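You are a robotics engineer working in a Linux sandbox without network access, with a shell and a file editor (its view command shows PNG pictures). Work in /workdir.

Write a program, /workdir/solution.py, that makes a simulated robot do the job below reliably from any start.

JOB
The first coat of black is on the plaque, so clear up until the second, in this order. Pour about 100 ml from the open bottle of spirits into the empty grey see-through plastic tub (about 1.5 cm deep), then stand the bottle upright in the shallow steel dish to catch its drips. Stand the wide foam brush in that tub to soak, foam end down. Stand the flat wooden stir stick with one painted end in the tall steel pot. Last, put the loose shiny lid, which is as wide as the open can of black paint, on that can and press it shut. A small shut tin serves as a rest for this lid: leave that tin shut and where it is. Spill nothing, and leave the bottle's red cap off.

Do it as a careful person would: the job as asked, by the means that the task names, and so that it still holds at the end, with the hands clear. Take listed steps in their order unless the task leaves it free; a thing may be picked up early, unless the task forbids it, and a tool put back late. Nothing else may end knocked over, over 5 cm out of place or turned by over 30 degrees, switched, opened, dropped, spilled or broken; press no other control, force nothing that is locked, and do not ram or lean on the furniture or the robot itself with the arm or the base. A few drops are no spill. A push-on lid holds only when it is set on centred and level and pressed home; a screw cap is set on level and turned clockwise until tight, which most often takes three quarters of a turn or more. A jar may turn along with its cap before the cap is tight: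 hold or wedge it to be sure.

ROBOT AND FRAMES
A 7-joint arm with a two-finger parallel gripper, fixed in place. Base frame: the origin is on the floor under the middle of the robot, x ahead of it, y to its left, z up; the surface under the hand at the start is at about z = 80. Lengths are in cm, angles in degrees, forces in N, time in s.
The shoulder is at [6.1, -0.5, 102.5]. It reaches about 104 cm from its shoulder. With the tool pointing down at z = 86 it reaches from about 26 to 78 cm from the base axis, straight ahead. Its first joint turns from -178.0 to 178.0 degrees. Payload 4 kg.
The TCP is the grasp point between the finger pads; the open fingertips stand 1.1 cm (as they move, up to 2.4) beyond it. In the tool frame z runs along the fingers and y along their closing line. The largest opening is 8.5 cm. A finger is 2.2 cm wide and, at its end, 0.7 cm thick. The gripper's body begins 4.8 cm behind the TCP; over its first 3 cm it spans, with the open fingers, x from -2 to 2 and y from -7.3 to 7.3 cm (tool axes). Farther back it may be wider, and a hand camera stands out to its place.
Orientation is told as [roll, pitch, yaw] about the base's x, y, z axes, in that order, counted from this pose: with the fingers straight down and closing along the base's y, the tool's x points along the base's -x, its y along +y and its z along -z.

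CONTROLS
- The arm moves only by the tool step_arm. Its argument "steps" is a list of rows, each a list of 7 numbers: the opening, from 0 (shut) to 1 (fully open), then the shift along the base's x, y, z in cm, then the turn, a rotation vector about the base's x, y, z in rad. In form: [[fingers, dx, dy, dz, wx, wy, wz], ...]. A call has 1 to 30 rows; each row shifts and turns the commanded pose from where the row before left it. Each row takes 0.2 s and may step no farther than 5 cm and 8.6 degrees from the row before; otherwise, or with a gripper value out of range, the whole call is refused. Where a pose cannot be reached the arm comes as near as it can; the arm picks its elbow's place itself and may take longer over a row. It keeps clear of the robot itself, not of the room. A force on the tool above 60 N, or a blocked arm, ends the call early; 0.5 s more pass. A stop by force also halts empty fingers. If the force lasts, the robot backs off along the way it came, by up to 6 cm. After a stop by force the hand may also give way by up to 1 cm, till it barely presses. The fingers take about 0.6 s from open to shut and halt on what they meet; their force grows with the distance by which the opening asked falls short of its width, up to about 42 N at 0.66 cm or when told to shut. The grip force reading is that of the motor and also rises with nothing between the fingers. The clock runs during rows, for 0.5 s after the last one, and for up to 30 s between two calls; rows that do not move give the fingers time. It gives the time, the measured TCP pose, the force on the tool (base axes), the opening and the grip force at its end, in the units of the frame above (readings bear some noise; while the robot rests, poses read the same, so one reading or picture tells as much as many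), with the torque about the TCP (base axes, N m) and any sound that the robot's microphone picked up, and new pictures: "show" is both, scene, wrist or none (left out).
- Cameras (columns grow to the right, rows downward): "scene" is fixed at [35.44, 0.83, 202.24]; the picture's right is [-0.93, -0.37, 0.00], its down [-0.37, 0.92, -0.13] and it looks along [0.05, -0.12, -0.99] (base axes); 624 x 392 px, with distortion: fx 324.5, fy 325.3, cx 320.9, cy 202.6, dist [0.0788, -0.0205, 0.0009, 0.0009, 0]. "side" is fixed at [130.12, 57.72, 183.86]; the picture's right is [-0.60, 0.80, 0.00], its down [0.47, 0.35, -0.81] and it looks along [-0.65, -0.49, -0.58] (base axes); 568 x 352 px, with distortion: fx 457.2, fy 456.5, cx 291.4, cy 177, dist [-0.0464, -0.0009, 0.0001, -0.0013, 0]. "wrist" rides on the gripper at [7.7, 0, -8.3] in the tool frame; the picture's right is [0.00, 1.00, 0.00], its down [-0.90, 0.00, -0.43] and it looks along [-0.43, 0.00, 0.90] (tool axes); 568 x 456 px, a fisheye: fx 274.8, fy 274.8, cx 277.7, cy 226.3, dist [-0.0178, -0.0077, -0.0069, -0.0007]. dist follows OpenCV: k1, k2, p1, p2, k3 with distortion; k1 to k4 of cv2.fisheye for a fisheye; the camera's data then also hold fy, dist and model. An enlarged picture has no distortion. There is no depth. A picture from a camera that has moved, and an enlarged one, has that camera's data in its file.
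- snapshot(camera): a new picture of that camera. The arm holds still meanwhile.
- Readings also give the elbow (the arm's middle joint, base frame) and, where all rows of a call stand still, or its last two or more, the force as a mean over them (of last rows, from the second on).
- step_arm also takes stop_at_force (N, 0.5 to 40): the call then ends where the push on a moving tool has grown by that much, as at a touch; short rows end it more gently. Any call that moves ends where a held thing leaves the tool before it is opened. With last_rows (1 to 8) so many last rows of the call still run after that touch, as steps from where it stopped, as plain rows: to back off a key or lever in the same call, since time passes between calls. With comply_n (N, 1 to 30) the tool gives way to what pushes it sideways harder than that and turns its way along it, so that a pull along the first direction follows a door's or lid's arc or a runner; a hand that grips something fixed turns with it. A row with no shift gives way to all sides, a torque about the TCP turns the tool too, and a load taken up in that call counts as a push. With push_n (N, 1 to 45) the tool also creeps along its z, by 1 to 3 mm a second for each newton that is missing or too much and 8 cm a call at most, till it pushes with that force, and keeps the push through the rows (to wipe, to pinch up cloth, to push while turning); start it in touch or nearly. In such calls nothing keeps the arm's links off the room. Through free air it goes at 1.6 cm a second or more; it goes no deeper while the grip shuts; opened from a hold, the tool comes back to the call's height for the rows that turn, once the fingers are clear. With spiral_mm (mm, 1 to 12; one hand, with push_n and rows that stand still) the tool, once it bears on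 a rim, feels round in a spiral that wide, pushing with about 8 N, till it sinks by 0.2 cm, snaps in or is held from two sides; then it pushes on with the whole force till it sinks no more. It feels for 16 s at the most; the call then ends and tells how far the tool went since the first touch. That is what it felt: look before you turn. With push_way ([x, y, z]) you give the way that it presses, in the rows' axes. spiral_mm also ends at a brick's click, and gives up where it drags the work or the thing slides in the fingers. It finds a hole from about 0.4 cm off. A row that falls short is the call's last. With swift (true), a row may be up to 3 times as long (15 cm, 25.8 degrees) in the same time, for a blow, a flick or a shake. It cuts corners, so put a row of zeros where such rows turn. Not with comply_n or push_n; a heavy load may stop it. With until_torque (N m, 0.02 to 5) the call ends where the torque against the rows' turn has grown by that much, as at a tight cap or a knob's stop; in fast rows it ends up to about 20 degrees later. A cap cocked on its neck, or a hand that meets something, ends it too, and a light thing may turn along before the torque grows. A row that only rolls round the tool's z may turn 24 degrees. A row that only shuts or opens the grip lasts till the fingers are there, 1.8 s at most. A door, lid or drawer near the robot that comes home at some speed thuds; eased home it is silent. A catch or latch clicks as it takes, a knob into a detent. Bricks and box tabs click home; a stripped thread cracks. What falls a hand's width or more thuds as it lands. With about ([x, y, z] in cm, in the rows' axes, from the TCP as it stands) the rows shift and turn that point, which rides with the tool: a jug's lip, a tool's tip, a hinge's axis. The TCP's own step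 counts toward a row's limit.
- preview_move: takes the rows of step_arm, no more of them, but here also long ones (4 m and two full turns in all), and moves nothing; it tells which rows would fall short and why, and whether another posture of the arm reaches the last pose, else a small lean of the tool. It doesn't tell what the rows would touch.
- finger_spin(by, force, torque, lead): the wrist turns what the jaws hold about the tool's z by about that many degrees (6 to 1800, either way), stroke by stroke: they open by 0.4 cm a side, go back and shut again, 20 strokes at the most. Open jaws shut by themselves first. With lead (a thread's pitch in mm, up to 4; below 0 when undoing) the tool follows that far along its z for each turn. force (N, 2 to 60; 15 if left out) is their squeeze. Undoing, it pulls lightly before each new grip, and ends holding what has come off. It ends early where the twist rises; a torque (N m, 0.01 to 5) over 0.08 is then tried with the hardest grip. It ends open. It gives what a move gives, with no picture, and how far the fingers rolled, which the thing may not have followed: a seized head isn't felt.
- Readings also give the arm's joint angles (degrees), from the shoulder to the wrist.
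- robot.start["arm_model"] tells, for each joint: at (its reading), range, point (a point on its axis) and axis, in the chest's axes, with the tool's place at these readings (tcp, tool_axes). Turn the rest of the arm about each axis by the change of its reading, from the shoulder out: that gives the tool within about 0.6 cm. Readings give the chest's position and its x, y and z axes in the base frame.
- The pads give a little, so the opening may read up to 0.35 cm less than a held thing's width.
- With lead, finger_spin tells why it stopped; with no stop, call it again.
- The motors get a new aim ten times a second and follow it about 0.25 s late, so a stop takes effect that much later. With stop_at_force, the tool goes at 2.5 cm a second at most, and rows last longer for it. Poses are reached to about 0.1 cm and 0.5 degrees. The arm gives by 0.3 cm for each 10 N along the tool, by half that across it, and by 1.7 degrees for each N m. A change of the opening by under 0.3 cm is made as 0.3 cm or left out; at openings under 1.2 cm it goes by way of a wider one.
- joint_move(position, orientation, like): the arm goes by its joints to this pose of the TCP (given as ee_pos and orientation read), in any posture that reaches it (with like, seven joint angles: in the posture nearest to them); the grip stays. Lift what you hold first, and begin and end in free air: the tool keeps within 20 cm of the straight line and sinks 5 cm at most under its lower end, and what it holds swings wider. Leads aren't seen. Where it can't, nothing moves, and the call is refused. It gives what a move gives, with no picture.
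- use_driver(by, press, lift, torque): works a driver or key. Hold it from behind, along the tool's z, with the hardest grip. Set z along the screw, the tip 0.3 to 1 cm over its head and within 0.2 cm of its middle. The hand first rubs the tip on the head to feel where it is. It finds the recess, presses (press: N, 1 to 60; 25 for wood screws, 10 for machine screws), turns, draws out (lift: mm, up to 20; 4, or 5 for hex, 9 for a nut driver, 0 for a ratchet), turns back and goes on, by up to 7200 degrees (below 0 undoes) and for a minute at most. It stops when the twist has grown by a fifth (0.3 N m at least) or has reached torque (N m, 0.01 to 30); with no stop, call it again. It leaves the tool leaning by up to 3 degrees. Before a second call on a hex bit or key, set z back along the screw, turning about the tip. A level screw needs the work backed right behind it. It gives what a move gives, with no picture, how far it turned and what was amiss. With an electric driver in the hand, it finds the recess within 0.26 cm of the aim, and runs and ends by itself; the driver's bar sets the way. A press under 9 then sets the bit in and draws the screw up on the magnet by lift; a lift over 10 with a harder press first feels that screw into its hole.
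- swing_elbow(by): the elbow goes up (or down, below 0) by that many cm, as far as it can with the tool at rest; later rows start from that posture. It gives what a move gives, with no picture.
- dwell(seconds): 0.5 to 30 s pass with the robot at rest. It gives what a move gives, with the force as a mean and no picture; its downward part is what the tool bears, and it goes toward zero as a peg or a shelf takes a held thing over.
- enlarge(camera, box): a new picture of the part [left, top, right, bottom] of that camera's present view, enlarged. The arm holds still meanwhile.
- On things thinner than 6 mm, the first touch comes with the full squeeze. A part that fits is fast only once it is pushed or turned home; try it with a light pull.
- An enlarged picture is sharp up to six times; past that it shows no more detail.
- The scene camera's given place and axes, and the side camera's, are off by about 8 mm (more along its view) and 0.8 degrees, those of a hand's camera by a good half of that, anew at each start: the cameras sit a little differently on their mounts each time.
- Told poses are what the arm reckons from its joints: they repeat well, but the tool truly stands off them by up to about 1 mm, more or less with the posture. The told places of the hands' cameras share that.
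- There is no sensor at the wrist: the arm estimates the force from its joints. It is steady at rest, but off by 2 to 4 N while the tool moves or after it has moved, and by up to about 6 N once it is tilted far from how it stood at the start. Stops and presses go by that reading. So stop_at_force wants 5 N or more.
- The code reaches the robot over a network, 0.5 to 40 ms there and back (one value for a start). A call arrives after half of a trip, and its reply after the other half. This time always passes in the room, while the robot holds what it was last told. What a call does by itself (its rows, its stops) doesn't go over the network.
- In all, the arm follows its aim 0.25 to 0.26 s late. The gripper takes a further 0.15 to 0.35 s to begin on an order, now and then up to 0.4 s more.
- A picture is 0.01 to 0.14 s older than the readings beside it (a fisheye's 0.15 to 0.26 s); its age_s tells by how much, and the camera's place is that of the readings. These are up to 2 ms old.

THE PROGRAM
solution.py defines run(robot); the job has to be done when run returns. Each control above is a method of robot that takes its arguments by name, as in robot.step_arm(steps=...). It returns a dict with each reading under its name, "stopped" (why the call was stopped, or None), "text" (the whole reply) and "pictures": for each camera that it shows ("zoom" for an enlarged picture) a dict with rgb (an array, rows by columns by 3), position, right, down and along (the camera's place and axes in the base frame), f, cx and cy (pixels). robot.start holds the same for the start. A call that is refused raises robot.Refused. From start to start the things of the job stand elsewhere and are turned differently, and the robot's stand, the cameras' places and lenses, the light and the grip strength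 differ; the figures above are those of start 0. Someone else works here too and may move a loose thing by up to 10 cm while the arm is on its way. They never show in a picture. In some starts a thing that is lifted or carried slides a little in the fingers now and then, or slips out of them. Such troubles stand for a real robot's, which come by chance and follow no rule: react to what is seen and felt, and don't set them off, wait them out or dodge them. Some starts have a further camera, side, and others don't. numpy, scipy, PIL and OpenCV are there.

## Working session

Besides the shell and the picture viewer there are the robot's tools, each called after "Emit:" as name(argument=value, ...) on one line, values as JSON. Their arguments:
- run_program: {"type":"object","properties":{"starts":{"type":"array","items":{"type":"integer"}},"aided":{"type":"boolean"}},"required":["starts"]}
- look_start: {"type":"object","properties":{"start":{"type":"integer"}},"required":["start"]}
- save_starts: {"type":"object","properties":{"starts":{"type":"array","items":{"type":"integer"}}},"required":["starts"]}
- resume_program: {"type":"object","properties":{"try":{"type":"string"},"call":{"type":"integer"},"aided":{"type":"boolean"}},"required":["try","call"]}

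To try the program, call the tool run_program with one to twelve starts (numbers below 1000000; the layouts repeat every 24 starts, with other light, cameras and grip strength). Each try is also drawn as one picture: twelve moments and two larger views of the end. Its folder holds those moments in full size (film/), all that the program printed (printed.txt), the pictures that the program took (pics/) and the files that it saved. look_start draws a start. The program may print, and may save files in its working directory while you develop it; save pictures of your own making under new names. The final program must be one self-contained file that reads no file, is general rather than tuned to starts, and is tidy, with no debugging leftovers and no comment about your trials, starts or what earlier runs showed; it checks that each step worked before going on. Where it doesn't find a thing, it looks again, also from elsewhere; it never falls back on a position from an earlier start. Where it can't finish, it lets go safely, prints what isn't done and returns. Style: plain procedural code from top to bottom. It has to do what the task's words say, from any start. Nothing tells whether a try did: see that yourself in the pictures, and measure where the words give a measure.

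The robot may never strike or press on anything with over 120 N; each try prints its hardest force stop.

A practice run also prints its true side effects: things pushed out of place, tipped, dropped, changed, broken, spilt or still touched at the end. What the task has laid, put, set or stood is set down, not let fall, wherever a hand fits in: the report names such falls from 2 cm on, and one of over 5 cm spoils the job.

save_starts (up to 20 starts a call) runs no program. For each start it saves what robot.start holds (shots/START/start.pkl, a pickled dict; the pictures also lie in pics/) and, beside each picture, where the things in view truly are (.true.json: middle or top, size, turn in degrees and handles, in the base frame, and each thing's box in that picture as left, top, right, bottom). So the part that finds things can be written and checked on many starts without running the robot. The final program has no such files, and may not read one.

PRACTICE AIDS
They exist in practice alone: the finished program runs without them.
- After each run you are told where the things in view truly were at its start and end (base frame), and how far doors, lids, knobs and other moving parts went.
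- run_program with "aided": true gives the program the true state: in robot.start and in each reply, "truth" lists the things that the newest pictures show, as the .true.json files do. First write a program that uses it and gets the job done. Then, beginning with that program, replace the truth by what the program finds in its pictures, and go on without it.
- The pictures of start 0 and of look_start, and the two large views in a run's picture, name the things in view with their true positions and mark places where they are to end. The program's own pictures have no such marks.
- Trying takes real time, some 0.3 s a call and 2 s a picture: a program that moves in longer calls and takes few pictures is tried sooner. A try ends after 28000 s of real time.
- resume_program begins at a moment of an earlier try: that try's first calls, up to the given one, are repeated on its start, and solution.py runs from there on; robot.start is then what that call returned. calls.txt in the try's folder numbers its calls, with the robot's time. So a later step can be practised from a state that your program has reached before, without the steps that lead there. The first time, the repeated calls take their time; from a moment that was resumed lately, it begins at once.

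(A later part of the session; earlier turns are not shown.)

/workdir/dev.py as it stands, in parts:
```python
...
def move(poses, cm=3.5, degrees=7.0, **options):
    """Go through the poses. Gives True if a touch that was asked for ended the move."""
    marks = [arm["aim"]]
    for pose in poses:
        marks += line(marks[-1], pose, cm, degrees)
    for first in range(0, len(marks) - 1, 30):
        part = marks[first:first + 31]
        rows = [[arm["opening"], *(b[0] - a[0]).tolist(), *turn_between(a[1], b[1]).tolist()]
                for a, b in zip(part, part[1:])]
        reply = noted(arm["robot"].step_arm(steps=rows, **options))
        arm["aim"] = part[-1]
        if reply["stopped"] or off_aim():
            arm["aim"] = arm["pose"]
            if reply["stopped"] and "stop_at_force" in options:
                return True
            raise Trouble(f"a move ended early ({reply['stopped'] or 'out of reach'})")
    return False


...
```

Emit:
run_program(starts=[167,132,181,182,183,184,185,186,187,188,189,190], aided=true)

```text
start 167: the program ran to its end; ended at 913 s after 550 calls; force stops 0; side effects: none; picture: runs/040_start167/film.png
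truly, at the start (base frame, cm): spirits bottle middle [69.4, -16.0, 92.1], turned -23.0 degrees; rinsing tub middle [49.8, -34.9, 84.7], turned 124.0 degrees; dish top [58.3, 8.0, 80.4], turned 126.0 degrees; wide foam brush middle [31.9, -47.7, 80.8], turned 17.0 degrees; stir stick middle [44.7, -26.2, 80.2], turned 36.0 degrees; brush pot middle [9.3, -52.1, 85.2], turned 118.0 degrees; black enamel can middle [60.3, -47.0, 85.4], turned 120.0 degrees; black enamel can lid middle [19.8, -33.9, 87.9], turned -135.0 degrees; small enamel tin middle [19.8, -33.9, 83.5], turned -135.0 degrees; wide foam brush head middle [39.9, -45.3, 81.1]
truly, at the end (base frame, cm): spirits bottle middle [58.3, 7.9, 92.5], turned -21.0 degrees; rinsing tub middle [49.8, -34.9, 84.8], turned 123.0 degrees; dish top [58.3, 8.0, 80.4], turned 126.0 degrees; wide foam brush middle [49.1, -37.7, 92.0], turned 82.0 degrees; stir stick middle [5.2, -54.7, 93.2], turned 32.0 degrees; brush pot middle [9.3, -52.1, 85.2], turned 118.0 degrees; black enamel can middle [60.3, -47.0, 85.4], turned 120.0 degrees; black enamel can lid middle [60.3, -47.0, 90.8], turned -101.0 degrees; wide foam brush head middle [49.3, -36.1, 83.8]; paint can key middle [74.1, -67.3, 80.3], turned -135.0 degrees; dust rag middle [83.8, -29.6, 80.3], its own corners [[82.7, -10.5, 80.3], [65.3, -29.9, 80.4], [84.7, -47.7, 80.3], [102.0, -28.3, 80.4]], 100% lying open
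truly, parts that move: desk fan vanes turns from 0 (shut) to 180 (open) degrees: 0 at the start, 0 to 0 on the way, 0 at the end; turntable tray turns from 0 (shut) to 360 (open) degrees: -0 at the start, -0 to -0 on the way, -0 at the end; desk fan speed dial turns from 0 (shut) to 120 (open) degrees: 0 at the start, 0 to 0 on the way, 0 at the end

start 132: the program ran to its end; ended at 403 s after 261 calls; force stops 0; side effects: none; picture: runs/040_start132/film.png
truly, at the start (base frame, cm): spirits bottle middle [61.4, -10.9, 92.1], turned -81.0 degrees; rinsing tub middle [61.7, -39.1, 84.7], turned 134.0 degrees; dish top [32.9, -15.3, 80.4], turned -63.0 degrees; wide foam brush middle [25.9, -51.0, 80.8], turned -174.0 degrees; stir stick middle [46.0, -29.8, 80.2], turned 64.0 degrees; brush pot middle [2.3, -61.1, 85.2], turned -85.0 degrees; black enamel can middle [60.1, -62.9, 85.4], turned -88.0 degrees; black enamel can lid middle [23.3, -37.5, 87.9], turned -135.0 degrees; steel parts dish middle [32.9, -15.3, 82.0], turned -63.0 degrees; small enamel tin middle [23.3, -37.5, 83.5], turned -135.0 degrees
truly, at the end (base frame, cm): spirits bottle middle [32.9, -15.4, 92.5], turned -126.0 degrees; rinsing tub middle [61.7, -39.1, 84.7], turned 134.0 degrees; dish top [32.9, -15.3, 80.4], turned -63.0 degrees; wide foam brush middle [65.7, -36.7, 90.4], turned -147.0 degrees; stir stick middle [7.2, -61.8, 93.1], turned 171.0 degrees; brush pot middle [2.4, -61.0, 85.2], turned -86.0 degrees; black enamel can middle [60.2, -63.0, 85.4], turned -88.0 degrees; black enamel can lid middle [60.2, -63.0, 90.8], turned -143.0 degrees; wide foam brush head middle [61.8, -39.2, 83.4]; paint can key middle [77.7, -70.8, 80.3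], turned -135.0 degrees
truly, parts that move: turntable tray turns from 0 (shut) to 360 (open) degrees: -0 at the start, -0 to -0 on the way, -0 at the end

start 181: the program ran to its end; ended at 602 s after 408 calls; force stops 0; side effects: none; picture: runs/040_start181/film.png
truly, at the start (base frame, cm): spirits bottle middle [70.4, -11.9, 92.1], turned 44.0 degrees; rinsing tub middle [62.0, -36.7, 84.7], turned -90.0 degrees; dish top [50.1, 0.4, 80.4], turned -83.0 degrees; wide foam brush middle [42.0, -50.4, 80.8], turned -121.0 degrees; stir stick middle [48.8, -23.3, 80.2], turned -135.0 degrees; brush pot middle [16.4, -50.2, 85.2], turned 25.0 degrees; black enamel can middle [56.1, -59.0, 85.4], turned -138.0 degrees; steel parts dish middle [50.1, 0.4, 82.0], turned -83.0 degrees
truly, at the end (base frame, cm): spirits bottle middle [50.2, 0.5, 92.5], turned 25.0 degrees; rinsing tub middle [62.0, -36.7, 84.7], turned -90.0 degrees; dish top [50.1, 0.4, 80.4], turned -83.0 degrees; wide foam brush middle [66.2, -35.8, 89.9], turned -167.0 degrees; stir stick middle [20.9, -51.9, 93.2], turned 160.0 degrees; brush pot middle [16.4, -50.2, 85.2], turned 25.0 degrees; black enamel can middle [56.2, -59.1, 85.4], turned -138.0 degrees; black enamel can lid middle [56.2, -59.1, 90.8], turned -164.0 degrees; wide foam brush head middle [61.2, -36.9, 83.3]; paint can key middle [81.2, -67.3, 80.3], turned -135.0 degrees; lid middle [26.9, -33.9, 87.3], turned -135.0 degrees; small enamel tin middle [26.9, -33.9, 83.5], turned -135.0 degrees
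truly, parts that move: turntable tray turns from 0 (shut) to 360 (open) degrees: -0 at the start, -0 to -0 on the way, -0 at the end

start 182: the program ran to its end; ended at 426 s after 295 calls; force stops 0; side effects: none; picture: runs/040_start182/film.png
truly, at the start (base frame, cm): spirits bottle middle [72.3, -20.7, 92.1], turned 38.0 degrees; rinsing tub middle [64.2, -34.2, 84.7], turned 36.0 degrees; dish top [59.9, 16.3, 80.4], turned -134.0 degrees; wide foam brush middle [38.2, -46.3, 80.8], turned 154.0 degrees; stir stick middle [51.5, -25.0, 80.2], turned -151.0 degrees; brush pot middle [11.5, -39.4, 85.2], turned 176.0 degrees; black enamel can middle [61.2, -61.1, 85.4], turned -120.0 degrees; black enamel can lid middle [26.9, -33.9, 87.9], turned -135.0 degrees; small enamel tin middle [26.9, -33.9, 83.5], turned -135.0 degrees; wide foam brush head middle [30.7, -42.7, 81.1]
truly, at the end (base frame, cm): spirits bottle middle [60.0, 16.4, 92.5], turned 73.0 degrees; rinsing tub middle [64.2, -34.2, 84.7], turned 36.0 degrees; wide foam brush middle [66.0, -38.5, 90.5], turned 113.0 degrees; stir stick middle [15.8, -41.6, 93.1], turned 153.0 degrees; brush pot middle [11.5, -39.4, 85.2], turned 176.0 degrees; black enamel can middle [61.3, -61.2, 85.4], turned -120.0 degrees; black enamel can lid middle [61.3, -61.2, 90.8], turned -85.0 degrees; paint can key middle [81.2, -67.3, 80.3], turned -135.0 degrees; wide foam brush head middle [64.3, -34.4, 83.5]
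truly, parts that move: left table drawer slides from 0 (shut) to 320 (open) mm: 0 at the start, 0 to 0 on the way, 0 at the end; turntable tray turns from 0 (shut) to 360 (open) degrees: -0 at the start, -0 to -0 on the way, -0 at the end

start 183: the program ran to its end; ended at 550 s after 391 calls; force stops 0; side effects: none; picture: runs/040_start183/film.png
truly, at the start (base frame, cm): spirits bottle middle [82.6, -8.0, 92.1], turned 179.0 degrees; rinsing tub middle [66.5, -18.8, 84.7], turned 158.0 degrees; dish top [60.7, 18.2, 80.4], turned -46.0 degrees; wide foam brush middle [44.0, -36.6, 80.8], turned 99.0 degrees; stir stick middle [48.0, -23.1, 80.2], turned -61.0 degrees; brush pot middle [5.3, -59.0, 85.2], turned -45.0 degrees; black enamel can middle [66.6, -60.2, 85.4], turned 119.0 degrees; black enamel can lid middle [30.4, -30.4, 87.9], turned -135.0 degrees
truly, at the end (base frame, cm): spirits bottle middle [61.1, 18.1, 92.5], turned -162.0 degrees; rinsing tub middle [66.5, -18.8, 84.7], turned 158.0 degrees; wide foam brush middle [69.6, -22.2, 90.4], turned 133.0 degrees; stir stick middle [7.3, -61.7, 93.1], turned 151.0 degrees; brush pot middle [3.0, -59.4, 85.2], turned -55.0 degrees; black enamel can middle [66.7, -60.3, 85.4], turned 119.0 degrees; black enamel can lid middle [66.7, -60.3, 90.8], turned -154.0 degrees; paint can key middle [84.8, -63.7, 80.3], turned -135.0 degrees
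truly, parts that move: left table drawer slides from 0 (shut) to 320 (open) mm: 0 at the start, 0 to 0 on the way, 0 at the end; turntable tray turns from 0 (shut) to 360 (open) degrees: -0 at the start, -0 to -0 on the way, -0 at the end

start 184: the program ran to its end; ended at 425 s after 299 calls; force stops 0; side effects: none; picture: runs/040_start184/film.png
truly, at the start (base frame, cm): spirits bottle middle [72.6, -6.0, 92.1], turned 36.0 degrees; rinsing tub middle [59.8, -30.7, 84.7], turned -107.0 degrees; dish top [44.9, -9.8, 80.4], turned 63.0 degrees; wide foam brush middle [47.4, -42.4, 80.8], turned 125.0 degrees; stir stick middle [52.3, -19.8, 80.2], turned -135.0 degrees; brush pot middle [2.6, -38.4, 85.2], turned 179.0 degrees; black enamel can middle [63.9, -60.8, 85.4], turned -27.0 degrees; black enamel can lid middle [30.4, -30.4, 87.9], turned -135.0 degrees; small enamel tin middle [30.4, -30.4, 83.5], turned -135.0 degrees; wide foam brush head middle [42.7, -35.5, 81.1]; steel parts dish middle [44.9, -9.8, 82.0], turned 63.0 degrees
truly, at the end (base frame, cm): spirits bottle middle [45.0, -10.0, 92.5], turned -2.0 degrees; rinsing tub middle [59.8, -30.7, 84.7], turned -107.0 degrees; wide foam brush middle [62.7, -27.5, 89.9], turned -132.0 degrees; stir stick middle [6.3, -41.6, 93.2], turned 139.0 degrees; brush pot middle [2.7, -38.4, 85.2], turned 179.0 degrees; black enamel can middle [64.0, -60.9, 85.4], turned -27.0 degrees; black enamel can lid middle [64.0, -60.9, 90.8], turned -176.0 degrees; paint can key middle [84.8, -63.7, 80.3], turned -135.0 degrees; wide foam brush head middle [59.3, -31.3, 83.3]; half-painted plaque middle [33.8, -84.6, 82.8], turned -113.0 degrees; scrap pine board middle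 [35.3, -84.8, 80.9], turned -113.0 degrees
truly, parts that move: turntable tray turns from 0 (shut) to 360 (open) degrees: -0 at the start, -0 to -0 on the way, -0 at the end

start 185: the program ran to its end; ended at 434 s after 304 calls; force stops 0; side effects: none; picture: runs/040_start185/film.png
truly, at the start (base frame, cm): spirits bottle middle [68.7, -18.2, 92.1], turned -60.0 degrees; rinsing tub middle [51.6, -35.1, 84.7], turned -23.0 degrees; dish top [54.9, -1.6, 80.4], turned 131.0 degrees; wide foam brush middle [44.7, -54.4, 80.8], turned -169.0 degrees; stir stick middle [45.3, -26.9, 80.2], turned -135.0 degrees; brush pot middle [0.8, -38.7, 85.2], turned -46.0 degrees; black enamel can middle [63.4, -63.8, 85.4], turned -146.0 degrees; black enamel can lid middle [23.3, -37.5, 87.9], turned -135.0 degrees; small enamel tin middle [23.3, -37.5, 83.5], turned -135.0 degrees
truly, at the end (base frame, cm): spirits bottle middle [54.8, -1.6, 92.5], turned -61.0 degrees; rinsing tub middle [51.6, -35.1, 84.7], turned -23.0 degrees; dish top [54.9, -1.6, 80.4], turned 131.0 degrees; wide foam brush middle [55.4, -33.0, 89.8], turned -152.0 degrees; stir stick middle [4.2, -42.2, 93.1], turned 134.0 degrees; brush pot middle [0.8, -38.7, 85.2], turned -46.0 degrees; black enamel can middle [63.6, -64.0, 85.4], turned -146.0 degrees; black enamel can lid middle [63.6, -64.0, 90.8], turned -72.0 degrees; paint can key middle [77.7, -70.8, 80.3], turned -135.0 degrees; wide foam brush head middle [50.8, -35.5, 83.3]
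truly, parts that move: desk fan vanes turns from 0 (shut) to 180 (open) degrees: 0 at the start, 0 to 0 on the way, 0 at the end; turntable tray turns from 0 (shut) to 360 (open) degrees: -0 at the start, -0 to -0 on the way, -0 at the end; left table drawer slides from 0 (shut) to 320 (open) mm: 0 at the start, 0 to 0 on the way, 0 at the end; middle table drawer slides from 0 (shut) to 320 (open) mm: 0 at the start, 0 to 0 on the way, 0 at the end; desk fan speed dial turns from 0 (shut) to 120 (open) degrees: 0 at the start, 0 to 0 on the way, 0 at the end

start 186: the program ran to its end; ended at 460 s after 309 calls; force stops 0; side effects: none; picture: runs/040_start186/film.png
truly, at the start (base frame, cm): spirits bottle middle [47.7, 35.7, 92.1], turned -12.0 degrees; rinsing tub middle [55.0, 1.8, 84.7], turned 178.0 degrees; dish top [26.6, 13.1, 80.4], turned 22.0 degrees; wide foam brush middle [53.7, -24.9, 80.8], turned -114.0 degrees; stir stick middle [46.0, 13.0, 80.2], turned -90.0 degrees; brush pot middle [25.4, -27.0, 85.2], turned -156.0 degrees; black enamel can middle [72.3, -10.6, 85.4], turned 168.0 degrees; steel parts dish middle [26.6, 13.1, 82.0], turned 22.0 degrees; black enamel can lid middle [38.0, -10.0, 87.9], turned -90.0 degrees; lid middle [50.0, 45.0, 81.1], turned -90.0 degrees; small enamel tin middle [38.0, -10.0, 83.5], turned -90.0 degrees
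truly, at the end (base frame, cm): spirits bottle middle [26.5, 13.3, 92.5], turned -35.0 degrees; rinsing tub middle [55.0, 1.8, 84.7], turned 178.0 degrees; wide foam brush middle [58.0, 5.3, 90.4], turned -129.0 degrees; stir stick middle [30.4, -27.3, 93.1], turned 179.0 degrees; brush pot middle [25.5, -27.3, 85.2], turned -155.0 degrees; black enamel can middle [72.3, -10.6, 85.4], turned 168.0 degrees; black enamel can lid middle [72.3, -10.6, 90.8], turned -67.0 degrees; wide foam brush head middle [55.0, 1.7, 83.4]; lid middle [38.0, -10.0, 87.3], turned -90.0 degrees; paint can key middle [100.0, 4.8, 80.3], turned -90.0 degrees; small enamel tin middle [38.0, -10.0, 83.5], turned -90.0 degrees; half-painted plaque middle [78.7, -46.0, 82.8], turned -68.0 degrees; scrap pine board middle [79.9, -45.1, 80.9], turned -68.0 degrees
truly, parts that move: turntable tray turns from 0 (shut) to 360 (open) degrees: -0 at the start, -0 to -0 on the way, -0 at the end

start 187: the program ran to its end; ended at 736 s after 471 calls; force stops 0; side effects: none; picture: runs/040_start187/film.png
truly, at the start (base frame, cm): spirits bottle middle [62.2, -21.8, 92.1], turned -142.0 degrees; rinsing tub middle [44.1, -33.6, 84.7], turned 14.0 degrees; dish top [52.8, 4.6, 80.4], turned -110.0 degrees; wide foam brush middle [22.3, -47.6, 80.8], turned -81.0 degrees; stir stick middle [45.3, -19.8, 80.2], turned -135.0 degrees; brush pot middle [1.5, -43.1, 85.2], turned 149.0 degrees; black enamel can middle [64.2, -57.4, 85.4], turned -160.0 degrees; black enamel can lid middle [23.3, -30.4, 87.9], turned -135.0 degrees; small enamel tin middle [23.3, -30.4, 83.5], turned -135.0 degrees
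truly, at the end (base frame, cm): spirits bottle middle [52.8, 4.6, 92.5], turned -130.0 degrees; rinsing tub middle [44.1, -33.6, 84.7], turned 14.0 degrees; wide foam brush middle [48.1, -31.5, 90.4], turned -151.0 degrees; stir stick middle [5.1, -46.2, 93.2], turned 139.0 degrees; brush pot middle [1.5, -43.1, 85.2], turned 149.0 degrees; black enamel can middle [64.3, -57.4, 85.4], turned -160.0 degrees; black enamel can lid middle [64.3, -57.4, 90.8], turned -159.0 degrees; paint can key middle [77.7, -63.7, 80.3], turned -135.0 degrees; wide foam brush head middle [44.0, -33.7, 83.4]; desk fan vanes middle [108.9, -54.1, 106.5], turned to 0.0 degrees (shut 0.0, open 180.0)
truly, parts that move: turntable tray turns from 0 (shut) to 360 (open) degrees: -0 at the start, -0 to -0 on the way, -0 at the end; desk fan speed dial turns from 0 (shut) to 120 (open) degrees: 0 at the start, 0 to 0 on the way, 0 at the end; desk fan vanes turns from 0 (shut) to 180 (open) degrees: 0 at the start, 0 to 0 on the way, 0 at the end

start 188: the program ran to its end; ended at 485 s after 322 calls; force stops 0; side effects: none; picture: runs/040_start188/film.png
truly, at the start (base frame, cm): spirits bottle middle [62.3, 20.6, 92.1], turned 177.0 degrees; rinsing tub middle [61.6, 1.1, 84.7], turned 0.0 degrees; dish top [33.9, 33.9, 80.4], turned 135.0 degrees; wide foam brush middle [56.1, -24.8, 81.8], turned -41.0 degrees; stir stick middle [52.8, 22.3, 80.2], turned 88.0 degrees; brush pot middle [30.9, -40.2, 85.2], turned 110.0 degrees; black enamel can middle [75.7, -1.9, 85.4], turned 87.0 degrees; black enamel can lid middle [38.0, -10.0, 87.9], turned -90.0 degrees; small enamel tin middle [38.0, -10.0, 83.5], turned -90.0 degrees
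truly, at the end (base frame, cm): spirits bottle middle [33.9, 33.9, 92.5], turned -62.0 degrees; rinsing tub middle [61.6, 1.1, 84.7], turned 0.0 degrees; dish top [33.9, 33.9, 80.4], turned 135.0 degrees; wide foam brush middle [64.3, 4.4, 89.9], turned -130.0 degrees; stir stick middle [35.6, -39.0, 93.2], turned -165.0 degrees; brush pot middle [30.9, -40.2, 85.2], turned 109.0 degrees; black enamel can middle [75.7, -1.9, 85.4], turned 87.0 degrees; black enamel can lid middle [75.7, -1.9, 90.8], turned -98.0 degrees; wide foam brush head middle [61.0, 0.6, 83.2]; paint can key middle [100.0, 4.8, 80.3], turned -90.0 degrees
truly, parts that move: turntable tray turns from 0 (shut) to 360 (open) degrees: 0.1 at the start, 0.1 to 0.1 on the way, 0.1 at the end

start 189: the program ran to its end; ended at 539 s after 348 calls; force stops 0; side effects: none; picture: runs/040_start189/film.png
truly, at the start (base frame, cm): spirits bottle middle [65.1, 36.6, 92.1], turned 43.0 degrees; rinsing tub middle [61.1, 16.7, 84.7], turned 79.0 degrees; dish top [38.6, 38.2, 80.4], turned -133.0 degrees; wide foam brush middle [59.3, -6.9, 80.8], turned 60.0 degrees; stir stick middle [51.0, 18.0, 80.2], turned -90.0 degrees; brush pot middle [37.8, -45.9, 85.2], turned 32.0 degrees; black enamel can middle [81.7, 11.6, 85.4], turned 47.0 degrees; steel parts dish middle [38.6, 38.2, 82.0], turned -133.0 degrees
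truly, at the end (base frame, cm): spirits bottle middle [38.5, 38.4, 92.5], turned 154.0 degrees; rinsing tub middle [61.1, 16.7, 84.7], turned 79.0 degrees; wide foam brush middle [62.0, 21.2, 90.3], turned -100.0 degrees; stir stick middle [42.5, -44.8, 93.1], turned -167.0 degrees; brush pot middle [37.8, -45.9, 85.2], turned 32.0 degrees; black enamel can middle [81.9, 11.6, 85.4], turned 47.0 degrees; black enamel can lid middle [81.9, 11.6, 90.8], turned -84.0 degrees; wide foam brush head middle [61.1, 16.5, 83.4]; paint can key middle [105.0, 9.8, 80.3], turned -90.0 degrees; dust rag middle [85.2, 43.3, 80.3], its own corners [[70.9, 56.0, 80.3], [72.3, 30.0, 80.4], [98.6, 31.2, 80.3], [97.1, 57.1, 80.4]], 100% lying open
truly, parts that move: left table drawer slides from 0 (shut) to 320 (open) mm: 0 at the start, 0 to 0 on the way, 0 at the end; turntable tray turns from 0 (shut) to 360 (open) degrees: -0 at the start, -0 to -0 on the way, -0 at the end; middle table drawer slides from 0 (shut) to 320 (open) mm: 0 at the start, 0 to 0 on the way, 0 at the end

start 190: the program ran to its end; ended at 429 s after 294 calls; force stops 0; side effects: none; picture: runs/040_start190/film.png
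truly, at the start (base frame, cm): spirits bottle middle [75.0, -7.9, 92.1], turned 49.0 degrees; rinsing tub middle [60.5, -24.0, 84.7], turned -9.0 degrees; dish top [62.2, 16.0, 80.4], turned -18.0 degrees; wide foam brush middle [51.5, -44.7, 80.8], turned -79.0 degrees; stir stick middle [56.3, -15.0, 80.2], turned 48.0 degrees; brush pot middle [0.7, -41.6, 85.2], turned -115.0 degrees; black enamel can middle [69.9, -53.2, 85.4], turned -99.0 degrees; black enamel can lid middle [26.9, -26.9, 87.9], turned -135.0 degrees; small enamel tin middle [26.9, -26.9, 83.5], turned -135.0 degrees
truly, at the end (base frame, cm): spirits bottle middle [62.4, 16.0, 92.5], turned 54.0 degrees; rinsing tub middle [60.5, -24.0, 84.7], turned -9.0 degrees; dish top [62.2, 16.0, 80.4], turned -18.0 degrees; wide foam brush middle [64.0, -20.8, 90.6], turned -137.0 degrees; stir stick middle [4.6, -44.5, 93.1], turned 142.0 degrees; brush pot middle [0.7, -41.6, 85.2], turned -115.0 degrees; black enamel can middle [70.0, -53.2, 85.4], turned -99.0 degrees; black enamel can lid middle [70.0, -53.2, 90.8], turned -66.0 degrees; paint can key middle [81.2, -60.2, 80.3], turned -135.0 degrees; wide foam brush head middle [60.7, -23.8, 83.5]; desk fan vanes middle [112.5, -50.6, 106.5], turned to 0.0 degrees (shut 0.0, open 180.0); dust rag middle [90.9, -22.5, 80.3], its own corners [[89.7, -3.4, 80.3], [72.4, -22.8, 80.4], [91.8, -40.6, 80.3], [109.1, -21.2, 80.4]], 100% lying open
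truly, parts that move: turntable tray turns from 0 (shut) to 360 (open) degrees: -0 at the start, -0 to -0 on the way, -0 at the end; desk fan vanes turns from 0 (shut) to 180 (open) degrees: 0 at the start, 0 to 0 on the way, 0 at the end; desk fan speed dial turns from 0 (shut) to 120 (open) degrees: 0 at the start, 0 to 0 on the way, 0 at the end
```

```bash
cd /workdir; cat sum.sh; for d in runs/040*; do echo "== $d $(grep -c 'NO SIDE' $d/out.txt)"; grep -E "^(Trying|Not done|Trace|poured|lowered)" $d/out.txt | cut -c1-150; done
```

```text
for d in "$@"; do echo "== $d"; grep -v "^  pour\|^plan\|^  hold\|peeked\|^{\|^done\|^bottle stands\|^in hand\|^lowered\|^can at\|^lid in\|^confirm" $d/out.txt | sed 's/array//g; s/  */ /g; s/\([0-9]\.[0-9][0-9]\)[0-9]*/\1/g; s/^rests \([a-z]*\) \([0-9.]*\).*\] \([0-9]*\)$/\1 \2 (\3)/; s/^\(press [^[]*\).*/\1/; s/Trying to //; s/; the commanded.*//' | cut -c1-130 | uniq -c | sed 's/^ *1 //' | tr '\n' '|'; echo; done
== runs/040_start132 1
poured 92 fill 349 line 1.7671250291897145
lowered brush 0.46
lowered stick 0.32
== runs/040_start167 1
poured 92 fill 258 line 1.919209150165905
lowered brush 10.4
Trying to stand the brush in the tub: the brush does not go down into the tub.
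lowered brush 0.4
lowered stick 7.16
Trying to stand the stick in the pot: the stick does not go down into the pot.
lowered stick 10.64
Trying to stand the stick in the pot: the stick does not go down into the pot.
lowered stick 1.16
Trying to stand the stick in the pot: the stick has slipped from the fingers.
== runs/040_start181 0
poured 90 fill 244 line 1.7838640891592692
lowered brush 0.26
Trying to stand the stick in the pot: a move ended early (stopped in row 4: the held thing left the tool; the commanded pose is now the measured one).
Trying to stand the stick in the pot: the fingers missed the stick.
lowered stick 0.33
== runs/040_start182 0
poured 90 fill 317 line 1.7172012617979822
lowered brush 0.49
lowered stick 0.3
== runs/040_start183 0
Trying to pour the spirits into the tub: the bottle slid in the fingers as it was lifted.
poured 90 fill 331 line 1.6027723446629694
poured 98 fill 323 line 1.7224232065405563
lowered brush 0.5
lowered stick 0.13
== runs/040_start184 0
poured 92 fill 314 line 1.9617998773438916
lowered brush 0.5
lowered stick 0.29
== runs/040_start185 0
poured 93 fill 260 line 1.9824846104477947
lowered brush 0.26
lowered stick 0.27
== runs/040_start186 0
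poured 90 fill 246 line 1.8612788651582937
lowered brush 0.31
lowered stick 0.33
== runs/040_start187 0
poured 90 fill 317 line 1.5863645018923194
poured 98 fill 307 line 1.857159845241246
lowered brush 0.53
lowered stick 4.84
Trying to stand the stick in the pot: the stick does not go down into the pot.
lowered stick 11.73
Trying to stand the stick in the pot: the stick does not go down into the pot.
lowered stick 0.29
== runs/040_start188 1
poured 90 fill 257 line 1.662382774396437
poured 102 fill 252 line 1.8679776972808297
lowered brush 0.53
lowered stick 0.29
== runs/040_start189 0
poured 90 fill 263 line 1.7902381781709686
lowered brush 0.42
Trying to stand the stick in the pot: a move ended early (stopped in row 4: the held thing left the tool; the commanded pose is now the measured one).
lowered stick 0.43
== runs/040_start190 0
poured 89 fill 286 line 1.806571542243212
lowered brush 0.49
lowered stick 0.29
```

```bash
cd /workdir && for n in 167 187 183; do d=runs/040_start$n; echo == $n; sed -n '/done stand the bottle/,/done stand the stick/p' $d/out.txt | grep -v "^plan" | sed 's/array//g; s/  */ /g' | cut -c1-210; grep "force on the tool changed" $d/spy.txt | cut -c1-125 | sed 's/step_arm //; s/gap.*//' | tail -14; done
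```

```text
== 167
done stand the bottle in the dish 188.8
in hand brush 1 [0.9 0.9] [2.66 0. 4.03] [ 0.84 -0. 0.55] [2.96 0.11 4.22] [ 0.83 -0.01 0.56] [([ 2.86, -0.13, 4.18]), ([ 9.89, -0.15, 8.75])]
peeked [ 49.76 -35.11 84.75]
in hand brush 2 [0.64 0.64] [2.66 0. 4.03] [ 0.84 -0. 0.55] [3.17 0.06 4.14] [ 0.82 -0. 0.57] [([ 2.84, -0.11, 4.22]), ([ 9.86, -0.18, 8.69])]
lowered brush 10.4
Trying to stand the brush in the tub: the brush does not go down into the tub.
peeked [ 32.24 -47.82 90. ]
leans brush 0.09 [ 52.95 -38.37 91.89] [-0.12 0.08 -0.99] [ 49.75 -35.12] 4
rests brush 0.71 [0.05 0.71 0.72] [ 32.05 -47.97 80.8 ] [0.96 0.29 0.03] [ 49.75 -35.16] 10
in hand brush 1 [0.9 0.91] [ 2.59 -0.03 4.04] [ 0.84 -0. 0.55] [2.99 0.14 4.17] [ 0.83 -0.02 0.55] [([ 2.86, -0.06, 4.2 ]), ([ 9.85, -0.21, 8.71])]
peeked [ 49.75 -35.18 84.75]
in hand brush 2 [0.55 0.56] [ 2.59 -0.03 4.04] [ 0.84 -0. 0.55] [2.47 0.08 4.15] [0.84 0. 0.55] [([ 2.81, -0.1 , 4.34]), ([ 9.66, -0.1 , 9.15])]
lowered brush 0.4
peeked [ 49.23 -36.93 90. ]
leans brush 0.62 [ 49.24 -38.02 92.26] [ 0.02 0.15 -0.99] [ 49.74 -35.19] 4
done stand the brush in the tub 420.5
in hand stick 1 [1. 1.] [ 9.98 -0.04 2.03] [ 1. -0. 0.] [9.96 0.1 2.06] [ 1. -0.01 0.01] [([10.07, -0.1 , 2.26])]
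peeked [ 9.21 -52.27 85.25]
in hand stick 2 [0.91 0.92] [ 9.98 -0.04 2.03] [ 1. -0. 0.] [9.75 0.11 2.2 ] [ 1. -0. -0.] [([10.11, -0.1 , 2.17])]
lowered stick 7.16
Trying to stand the stick in the pot: the stick does not go down into the pot.
peeked [ 44.58 -26.58 90. ]
leans stick 0.28 [ 7.1 -57.7 97.74] [ 0.05 0.16 -0.99] [ 9.21 -52.25] 4
rests stick 0.8 [0.16 0.8 0.8 ] [ 44.76 -26.39 80.35] [0.8 0.59 0. ] [ 9.23 -52.25] 10
in hand stick 1 [1. 1.] [10.01 -0.01 2.01] [ 1. -0. 0.] [9.93 0.08 2.21] [1. 0. 0.02] [([10. , -0.09, 2.81])]
peeked [ 9.28 -52.25 85.25]
in hand stick 2 [0.68 0.88] [10.01 -0.01 2.01] [ 1. -0. 0.] [10.37 0.1 4.2 ] [0.98 0.01 0.21] [([10.06, -0.06, 4.2 ])]
in hand stick 2 [0.88 0.88] [10.37 0.1 4.2 ] [0.98 0.01 0.21] [10.11 0.1 4.28] [0.98 0. 0.2 ] [([10.09, -0.12, 4.19])]
lowered stick 10.64
Trying to stand the stick in the pot: the stick does not go down into the pot.
peeked [ 44.85 -26.35 90. ]
leans stick 0.27 [ 7.2 -57.33 97.49] [ 0.12 0.27 -0.96] [ 9.28 -52.24] 4
rests stick 0.8 [0.1 0.8 0.8] [ 44.72 -26.05 80.35] [ 0.81 0.59 -0. ] [ 9.27 -52.23] 10
in hand stick 1 [1. 1.] [ 9.97 -0.04 2. ] [1. 0. 0.] [10.1 -0. 2.06] [ 1. -0.01 0.01] [([ 9.98, -0.17, 2.18])]
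peeked [ 9.3 -52.23 85.25]
in hand stick 2 [0.88 0.89] [ 9.97 -0.04 2. ] [1. 0. 0.] [10.05 0.06 2.81] [ 1. -0. 0.05] [([10.29, -0.1 , 3.23])]
lowered stick 1.16
Trying to stand the stick in the pot: the stick has slipped from the fingers.
peeked [ 5.89 -54.2 90. ]
leans stick 0.91 [ 5.27 -54.79 93.15] [ 0.44 0.28 -0.85] [ 9.3 -52.22] 4
rests stick 0.84 [0.84 0. 0.84] [ 5.3 -54.78 93.32] [ 0.46 0.28 -0.84] [ 9.29 -52.23] 10
done stand the stick in the pot 819.8
185 t=268.8 p=[49.39, -36.03, 107.5] o=[0.2, -46.5, -104.9] F=[-0.2, -0.5, -2.4] 
189 t=282.9 p=[27.49, -49.23, 82.63] o=[-0.4, 35.2, -163.1] F=[1.7, 0.6, 4.4] 
190 t=284.1 p=[27.47, -49.23, 82.63] o=[-0.4, 35.2, -163.1] F=[1.2, 1.2, 4.4] 
235 t=367.0 p=[27.63, -49.43, 82.49] o=[0.1, 35.0, -162.8] F=[1.5, 0.4, 4.2] 
290 t=446.6 p=[36.73, -32.29, 82.22] o=[0.1, 0.1, -143.8] F=[-1.4, -1.3, -0.6] 
316 t=487.6 p=[5.86, -54.07, 112.12] o=[0.8, -78.1, -150.9] F=[2.7, 0.6, -5.1] 
320 t=502.1 p=[36.67, -32.26, 82.4] o=[0.2, -0.1, -143.6] F=[3.0, -1.9, 0.4] 
321 t=503.2 p=[36.67, -32.26, 82.4] o=[0.2, -0.1, -143.6] F=[2.5, 1.2, -0.8] 
367 t=589.4 p=[36.73, -32.38, 82.26] o=[0.0, 0.1, -143.6] F=[0.1, 0.0, 0.1] 
398 t=632.0 p=[5.85, -54.26, 116.59] o=[0.0, -66.5, -150.1] F=[-0.4, -0.4, -4.6] 
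403 t=646.2 p=[36.69, -32.3, 82.81] o=[-0.1, -0.1, -143.4] F=[2.2, 0.5, 1.6] 
450 t=739.4 p=[36.64, -31.96, 82.23] o=[0.0, 0.0, -144.2] F=[2.8, -0.5, -0.7] 
476 t=783.9 p=[5.95, -54.05, 106.57] o=[1.0, -75.0, -150.8] F=[3.2, -0.8, -1.9] 
547 t=908.6 p=[60.58, -47.25, 93.9] o=[-0.2, 20.2, 139.0] F=[1.3, 1.1, 3.5] 
== 187
done stand the bottle in the dish 230.4
in hand brush 1 [0.79 0.79] [ 2.92 -0.01 3. ] [0.95 0. 0.31] [2.84 0.05 2.86] [ 0.94 -0. 0.34] [([ 2.72, -0.04, 2.96]), ([10.62, -0.02, 5.53])]
in hand brush 3 [0.66 0.66] [ 2.92 -0.01 3. ] [0.95 0. 0.31] [2.85 0.07 3.03] [ 0.94 -0. 0.33] [([2.7 , 0.03, 2.96]), ([10.66, 0.02, 5.64])]
lowered brush 0.53
peeked [ 45.81 -32.79 90. ]
leans brush 0.77 [ 48. -31.6 90.38] [-0.49 -0.29 -0.82] [ 44.19 -33.7 ] 6
done stand the brush in the tub 313.3
in hand stick 1 [0.95 0.95] [ 2.86 -0. 3.01] [0.97 0. 0.26] [ 3. -0. 3.13] [0.96 0.01 0.27] [([2.88, 0.08, 3.23])]
in hand stick 3 [0.6 0.59] [ 2.86 -0. 3.01] [0.97 0. 0.26] [2.82 0.06 3.38] [0.96 0.01 0.26] [([ 2.82, -0.01, 3.25])]
lowered stick 4.84
Trying to stand the stick in the pot: the stick does not go down into the pot.
peeked [ 45.35 -19.81 90. ]
leans stick 0.03 [ -0. -38.51 92.93] [ 0.2 -0.49 -0.85] [ 1.6 -43.12] 6
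rests stick 0.79 [0.02 0.79 0.73] [ 45.45 -19.85 80.35] [-0.71 -0.7 0. ] [ 1.6 -43.12] 13
in hand stick 1 [0.98 0.95] [ 2.89 -0.01 3.04] [0.97 0. 0.26] [ 3.1 -0.01 3.3 ] [0.97 0. 0.25] [([2.87, 0.06, 3.25])]
in hand stick 3 [0.58 0.58] [ 2.89 -0.01 3.04] [0.97 0. 0.26] [2.98 0.01 3.44] [0.97 0.01 0.26] [([2.94, 0.04, 3.27])]
lowered stick 11.73
Trying to stand the stick in the pot: the stick does not go down into the pot.
peeked [ 45.22 -20.03 90. ]
leans stick 0.03 [ 3.85 -46.99 94.34] [-0.25 0.15 -0.96] [ 1.61 -43.14] 6
rests stick 0.78 [0.02 0.78 0.72] [ 45.45 -19.93 80.35] [-0.71 -0.7 -0. ] [ 1.61 -43.12] 13
in hand stick 1 [0.98 0.98] [2.84 0.05 3.06] [ 0.97 -0. 0.26] [ 3.16 -0.04 3.27] [0.97 0. 0.26] [([2.86, 0.02, 3.25])]
in hand stick 3 [0.57 0.57] [2.84 0.05 3.06] [ 0.97 -0. 0.26] [2.96 0.02 3.46] [0.97 0. 0.26] [([2.95, 0.05, 3.26])]
lowered stick 0.29
peeked [ 4.38 -45.74 90. ]
leans stick 0.64 [ 5.11 -46.24 92.98] [-0.39 0.33 -0.86] [ 1.61 -43.12] 6
done stand the stick in the pot 652.6
173 t=223.8 p=[52.82, 4.63, 88.92] o=[0.1, 78.0, 125.4] F=[-0.3, 1.4, 3.1] 
200 t=271.9 p=[21.69, -44.1, 82.49] o=[0.0, 20.1, 99.2] F=[-0.7, 0.4, 4.1] 
247 t=352.2 p=[47.85, -17.34, 82.45] o=[0.1, 14.9, 45.1] F=[-1.0, 1.0, 4.1] 
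261 t=374.9 p=[3.11, -44.7, 103.87] o=[-1.2, -62.3, -44.1] F=[0.2, 1.3, 1.8] 
265 t=393.4 p=[47.92, -17.3, 82.59] o=[0.0, 14.9, 45.1] F=[0.3, -0.6, 3.8] 
266 t=394.5 p=[47.93, -17.3, 82.59] o=[0.0, 14.9, 45.1] F=[0.5, -0.5, 4.1] 
318 t=478.9 p=[47.96, -17.31, 82.45] o=[0.0, 15.1, 44.7] F=[-1.1, 0.3, 4.9] 
332 t=498.0 p=[3.52, -44.19, 110.92] o=[-0.1, -63.1, -30.0] F=[0.1, 1.5, -0.3] 
336 t=515.7 p=[47.91, -17.38, 82.6] o=[0.0, 15.2, 44.7] F=[-1.1, 1.4, 2.3] 
337 t=516.8 p=[47.91, -17.38, 82.6] o=[0.0, 15.1, 44.7] F=[-1.3, 1.2, 2.5] 
389 t=614.1 p=[47.97, -17.39, 82.42] o=[-0.1, 15.0, 44.5] F=[-2.1, 0.0, 4.0] 
468 t=731.9 p=[63.97, -57.0, 93.87] o=[0.0, 35.0, 135.5] F=[-1.9, 0.0, 2.5] 
== 183
done stand the bottle in the dish 277.8
in hand brush 1 [0.39 0.76] [ 2.97 -0.03 2.92] [0.95 0. 0.31] [ 2.78 -0. 4.43] [ 0.74 -0.01 0.68] [([2.51, 0.08, 4.7 ]), ([ 9.19, -0.02, 9.77])]
in hand brush 3 [0.63 0.63] [ 2.78 -0. 4.43] [ 0.74 -0.01 0.68] [2.69 0.05 4.14] [ 0.76 -0. 0.65] [([2.45, 0.05, 4.67]), ([9.15, 0.08, 9.69])]
lowered brush 0.5
peeked [ 67.57 -20.1 90. ]
leans brush 0.58 [ 70.08 -22.76 89.99] [-0.37 0.4 -0.84] [ 66.29 -18.81] 6
done stand the brush in the tub 353.3
in hand stick 1 [0.91 0.91] [3.97 0.02 1.81] [ 1. 0. -0.] [ 3.93 -0.04 2.01] [1. 0. 0.] [([ 3.91, -0.09, 2.15])]
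in hand stick 3 [0.18 0.55] [3.97 0.02 1.81] [ 1. 0. -0.] [ 3.81 -0.05 3.22] [ 0.96 -0. 0.3 ] [([3.82, 0.2 , 3.9 ])]
lowered stick 0.13
peeked [ 6.44 -61.38 90. ]
leans stick 0.42 [ 6.83 -61.62 93.15] [-0.44 0.25 -0.86] [ 3.06 -59.4 ] 6
rests stick 0.37 [0.37 0. 0.36] [ 7.19 -61.83 92.96] [-0.48 0.27 -0.83] [ 3.11 -59.42] 13
done stand the stick in the pot 465.1
56 t=103.4 p=[82.38, -8.3, 92.74] o=[-0.7, 78.3, 142.8] F=[-0.3, 0.3, 2.2] 
57 t=104.5 p=[82.35, -8.26, 92.73] o=[-0.4, 78.3, 143.2] F=[-0.6, 0.0, 2.8] 
209 t=271.1 p=[60.68, 18.1, 89.81] o=[2.0, 78.1, 155.3] F=[-0.3, 0.1, 1.5] 
237 t=319.1 p=[44.65, -40.57, 82.43] o=[0.1, 20.0, -80.9] F=[0.3, 1.1, 2.5] 
388 t=544.8 p=[65.91, -59.39, 93.57] o=[-0.1, 50.1, 135.3] F=[-0.5, 0.1, 3.2] 
```

```bash
cd /workdir && python - <<'E'
import glob,re
for d in sorted(glob.glob('runs/03[37]_*')+glob.glob('runs/040*')):
    T=open(d+'/out.txt').read(); ns='NO SIDE' in T or "'side'" not in T.split('\n')[0]
    L=[l for l in T.splitlines() if not l.startswith('plan look')]
    P=[re.match(r'plan (\w+( the \w+)?)',a)[1] for a,b in zip(L,L[1:]) if a.startswith('plan') and b.startswith('peeked') and not a.startswith('plan rise')]
    print(d[5:],'2cam' if ns else '3cam',P[:8])
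E
```

```text
033_start135 3cam []
033_start136 2cam ['stand the brush']
033_start141 3cam []
033_start142 2cam []
033_start143 3cam []
033_start144 2cam []
033_start146 3cam []
033_start147 2cam ['stand the brush']
033_start148 3cam []
033_start149 3cam []
033_start150 2cam []
033_start151 2cam ['stand the brush']
037_start164 2cam ['stand the bottle', 'stand the brush']
037_start165 3cam []
037_start166 2cam []
037_start167 2cam ['stand the brush', 'stand the brush', 'stand the brush', 'stand the brush', 'stand the brush', 'stand the brush']
037_start168 3cam []
037_start170 2cam ['stand the bottle', 'stand the brush', 'stand the stick']
037_start171 2cam []
037_start172 2cam []
037_start173 2cam ['stand the brush']
037_start174 2cam []
037_start175 2cam ['stand the stick']
037_start176 2cam []
040_start132 2cam []
040_start167 2cam ['stand the brush', 'stand the brush', 'stand the stick', 'stand the stick', 'stand the stick']
040_start181 3cam []
040_start182 3cam []
040_start183 3cam []
040_start184 3cam []
040_start185 3cam []
040_start186 3cam []
040_start187 3cam []
040_start188 2cam ['stand the brush']
040_start189 3cam []
040_start190 3cam []
```

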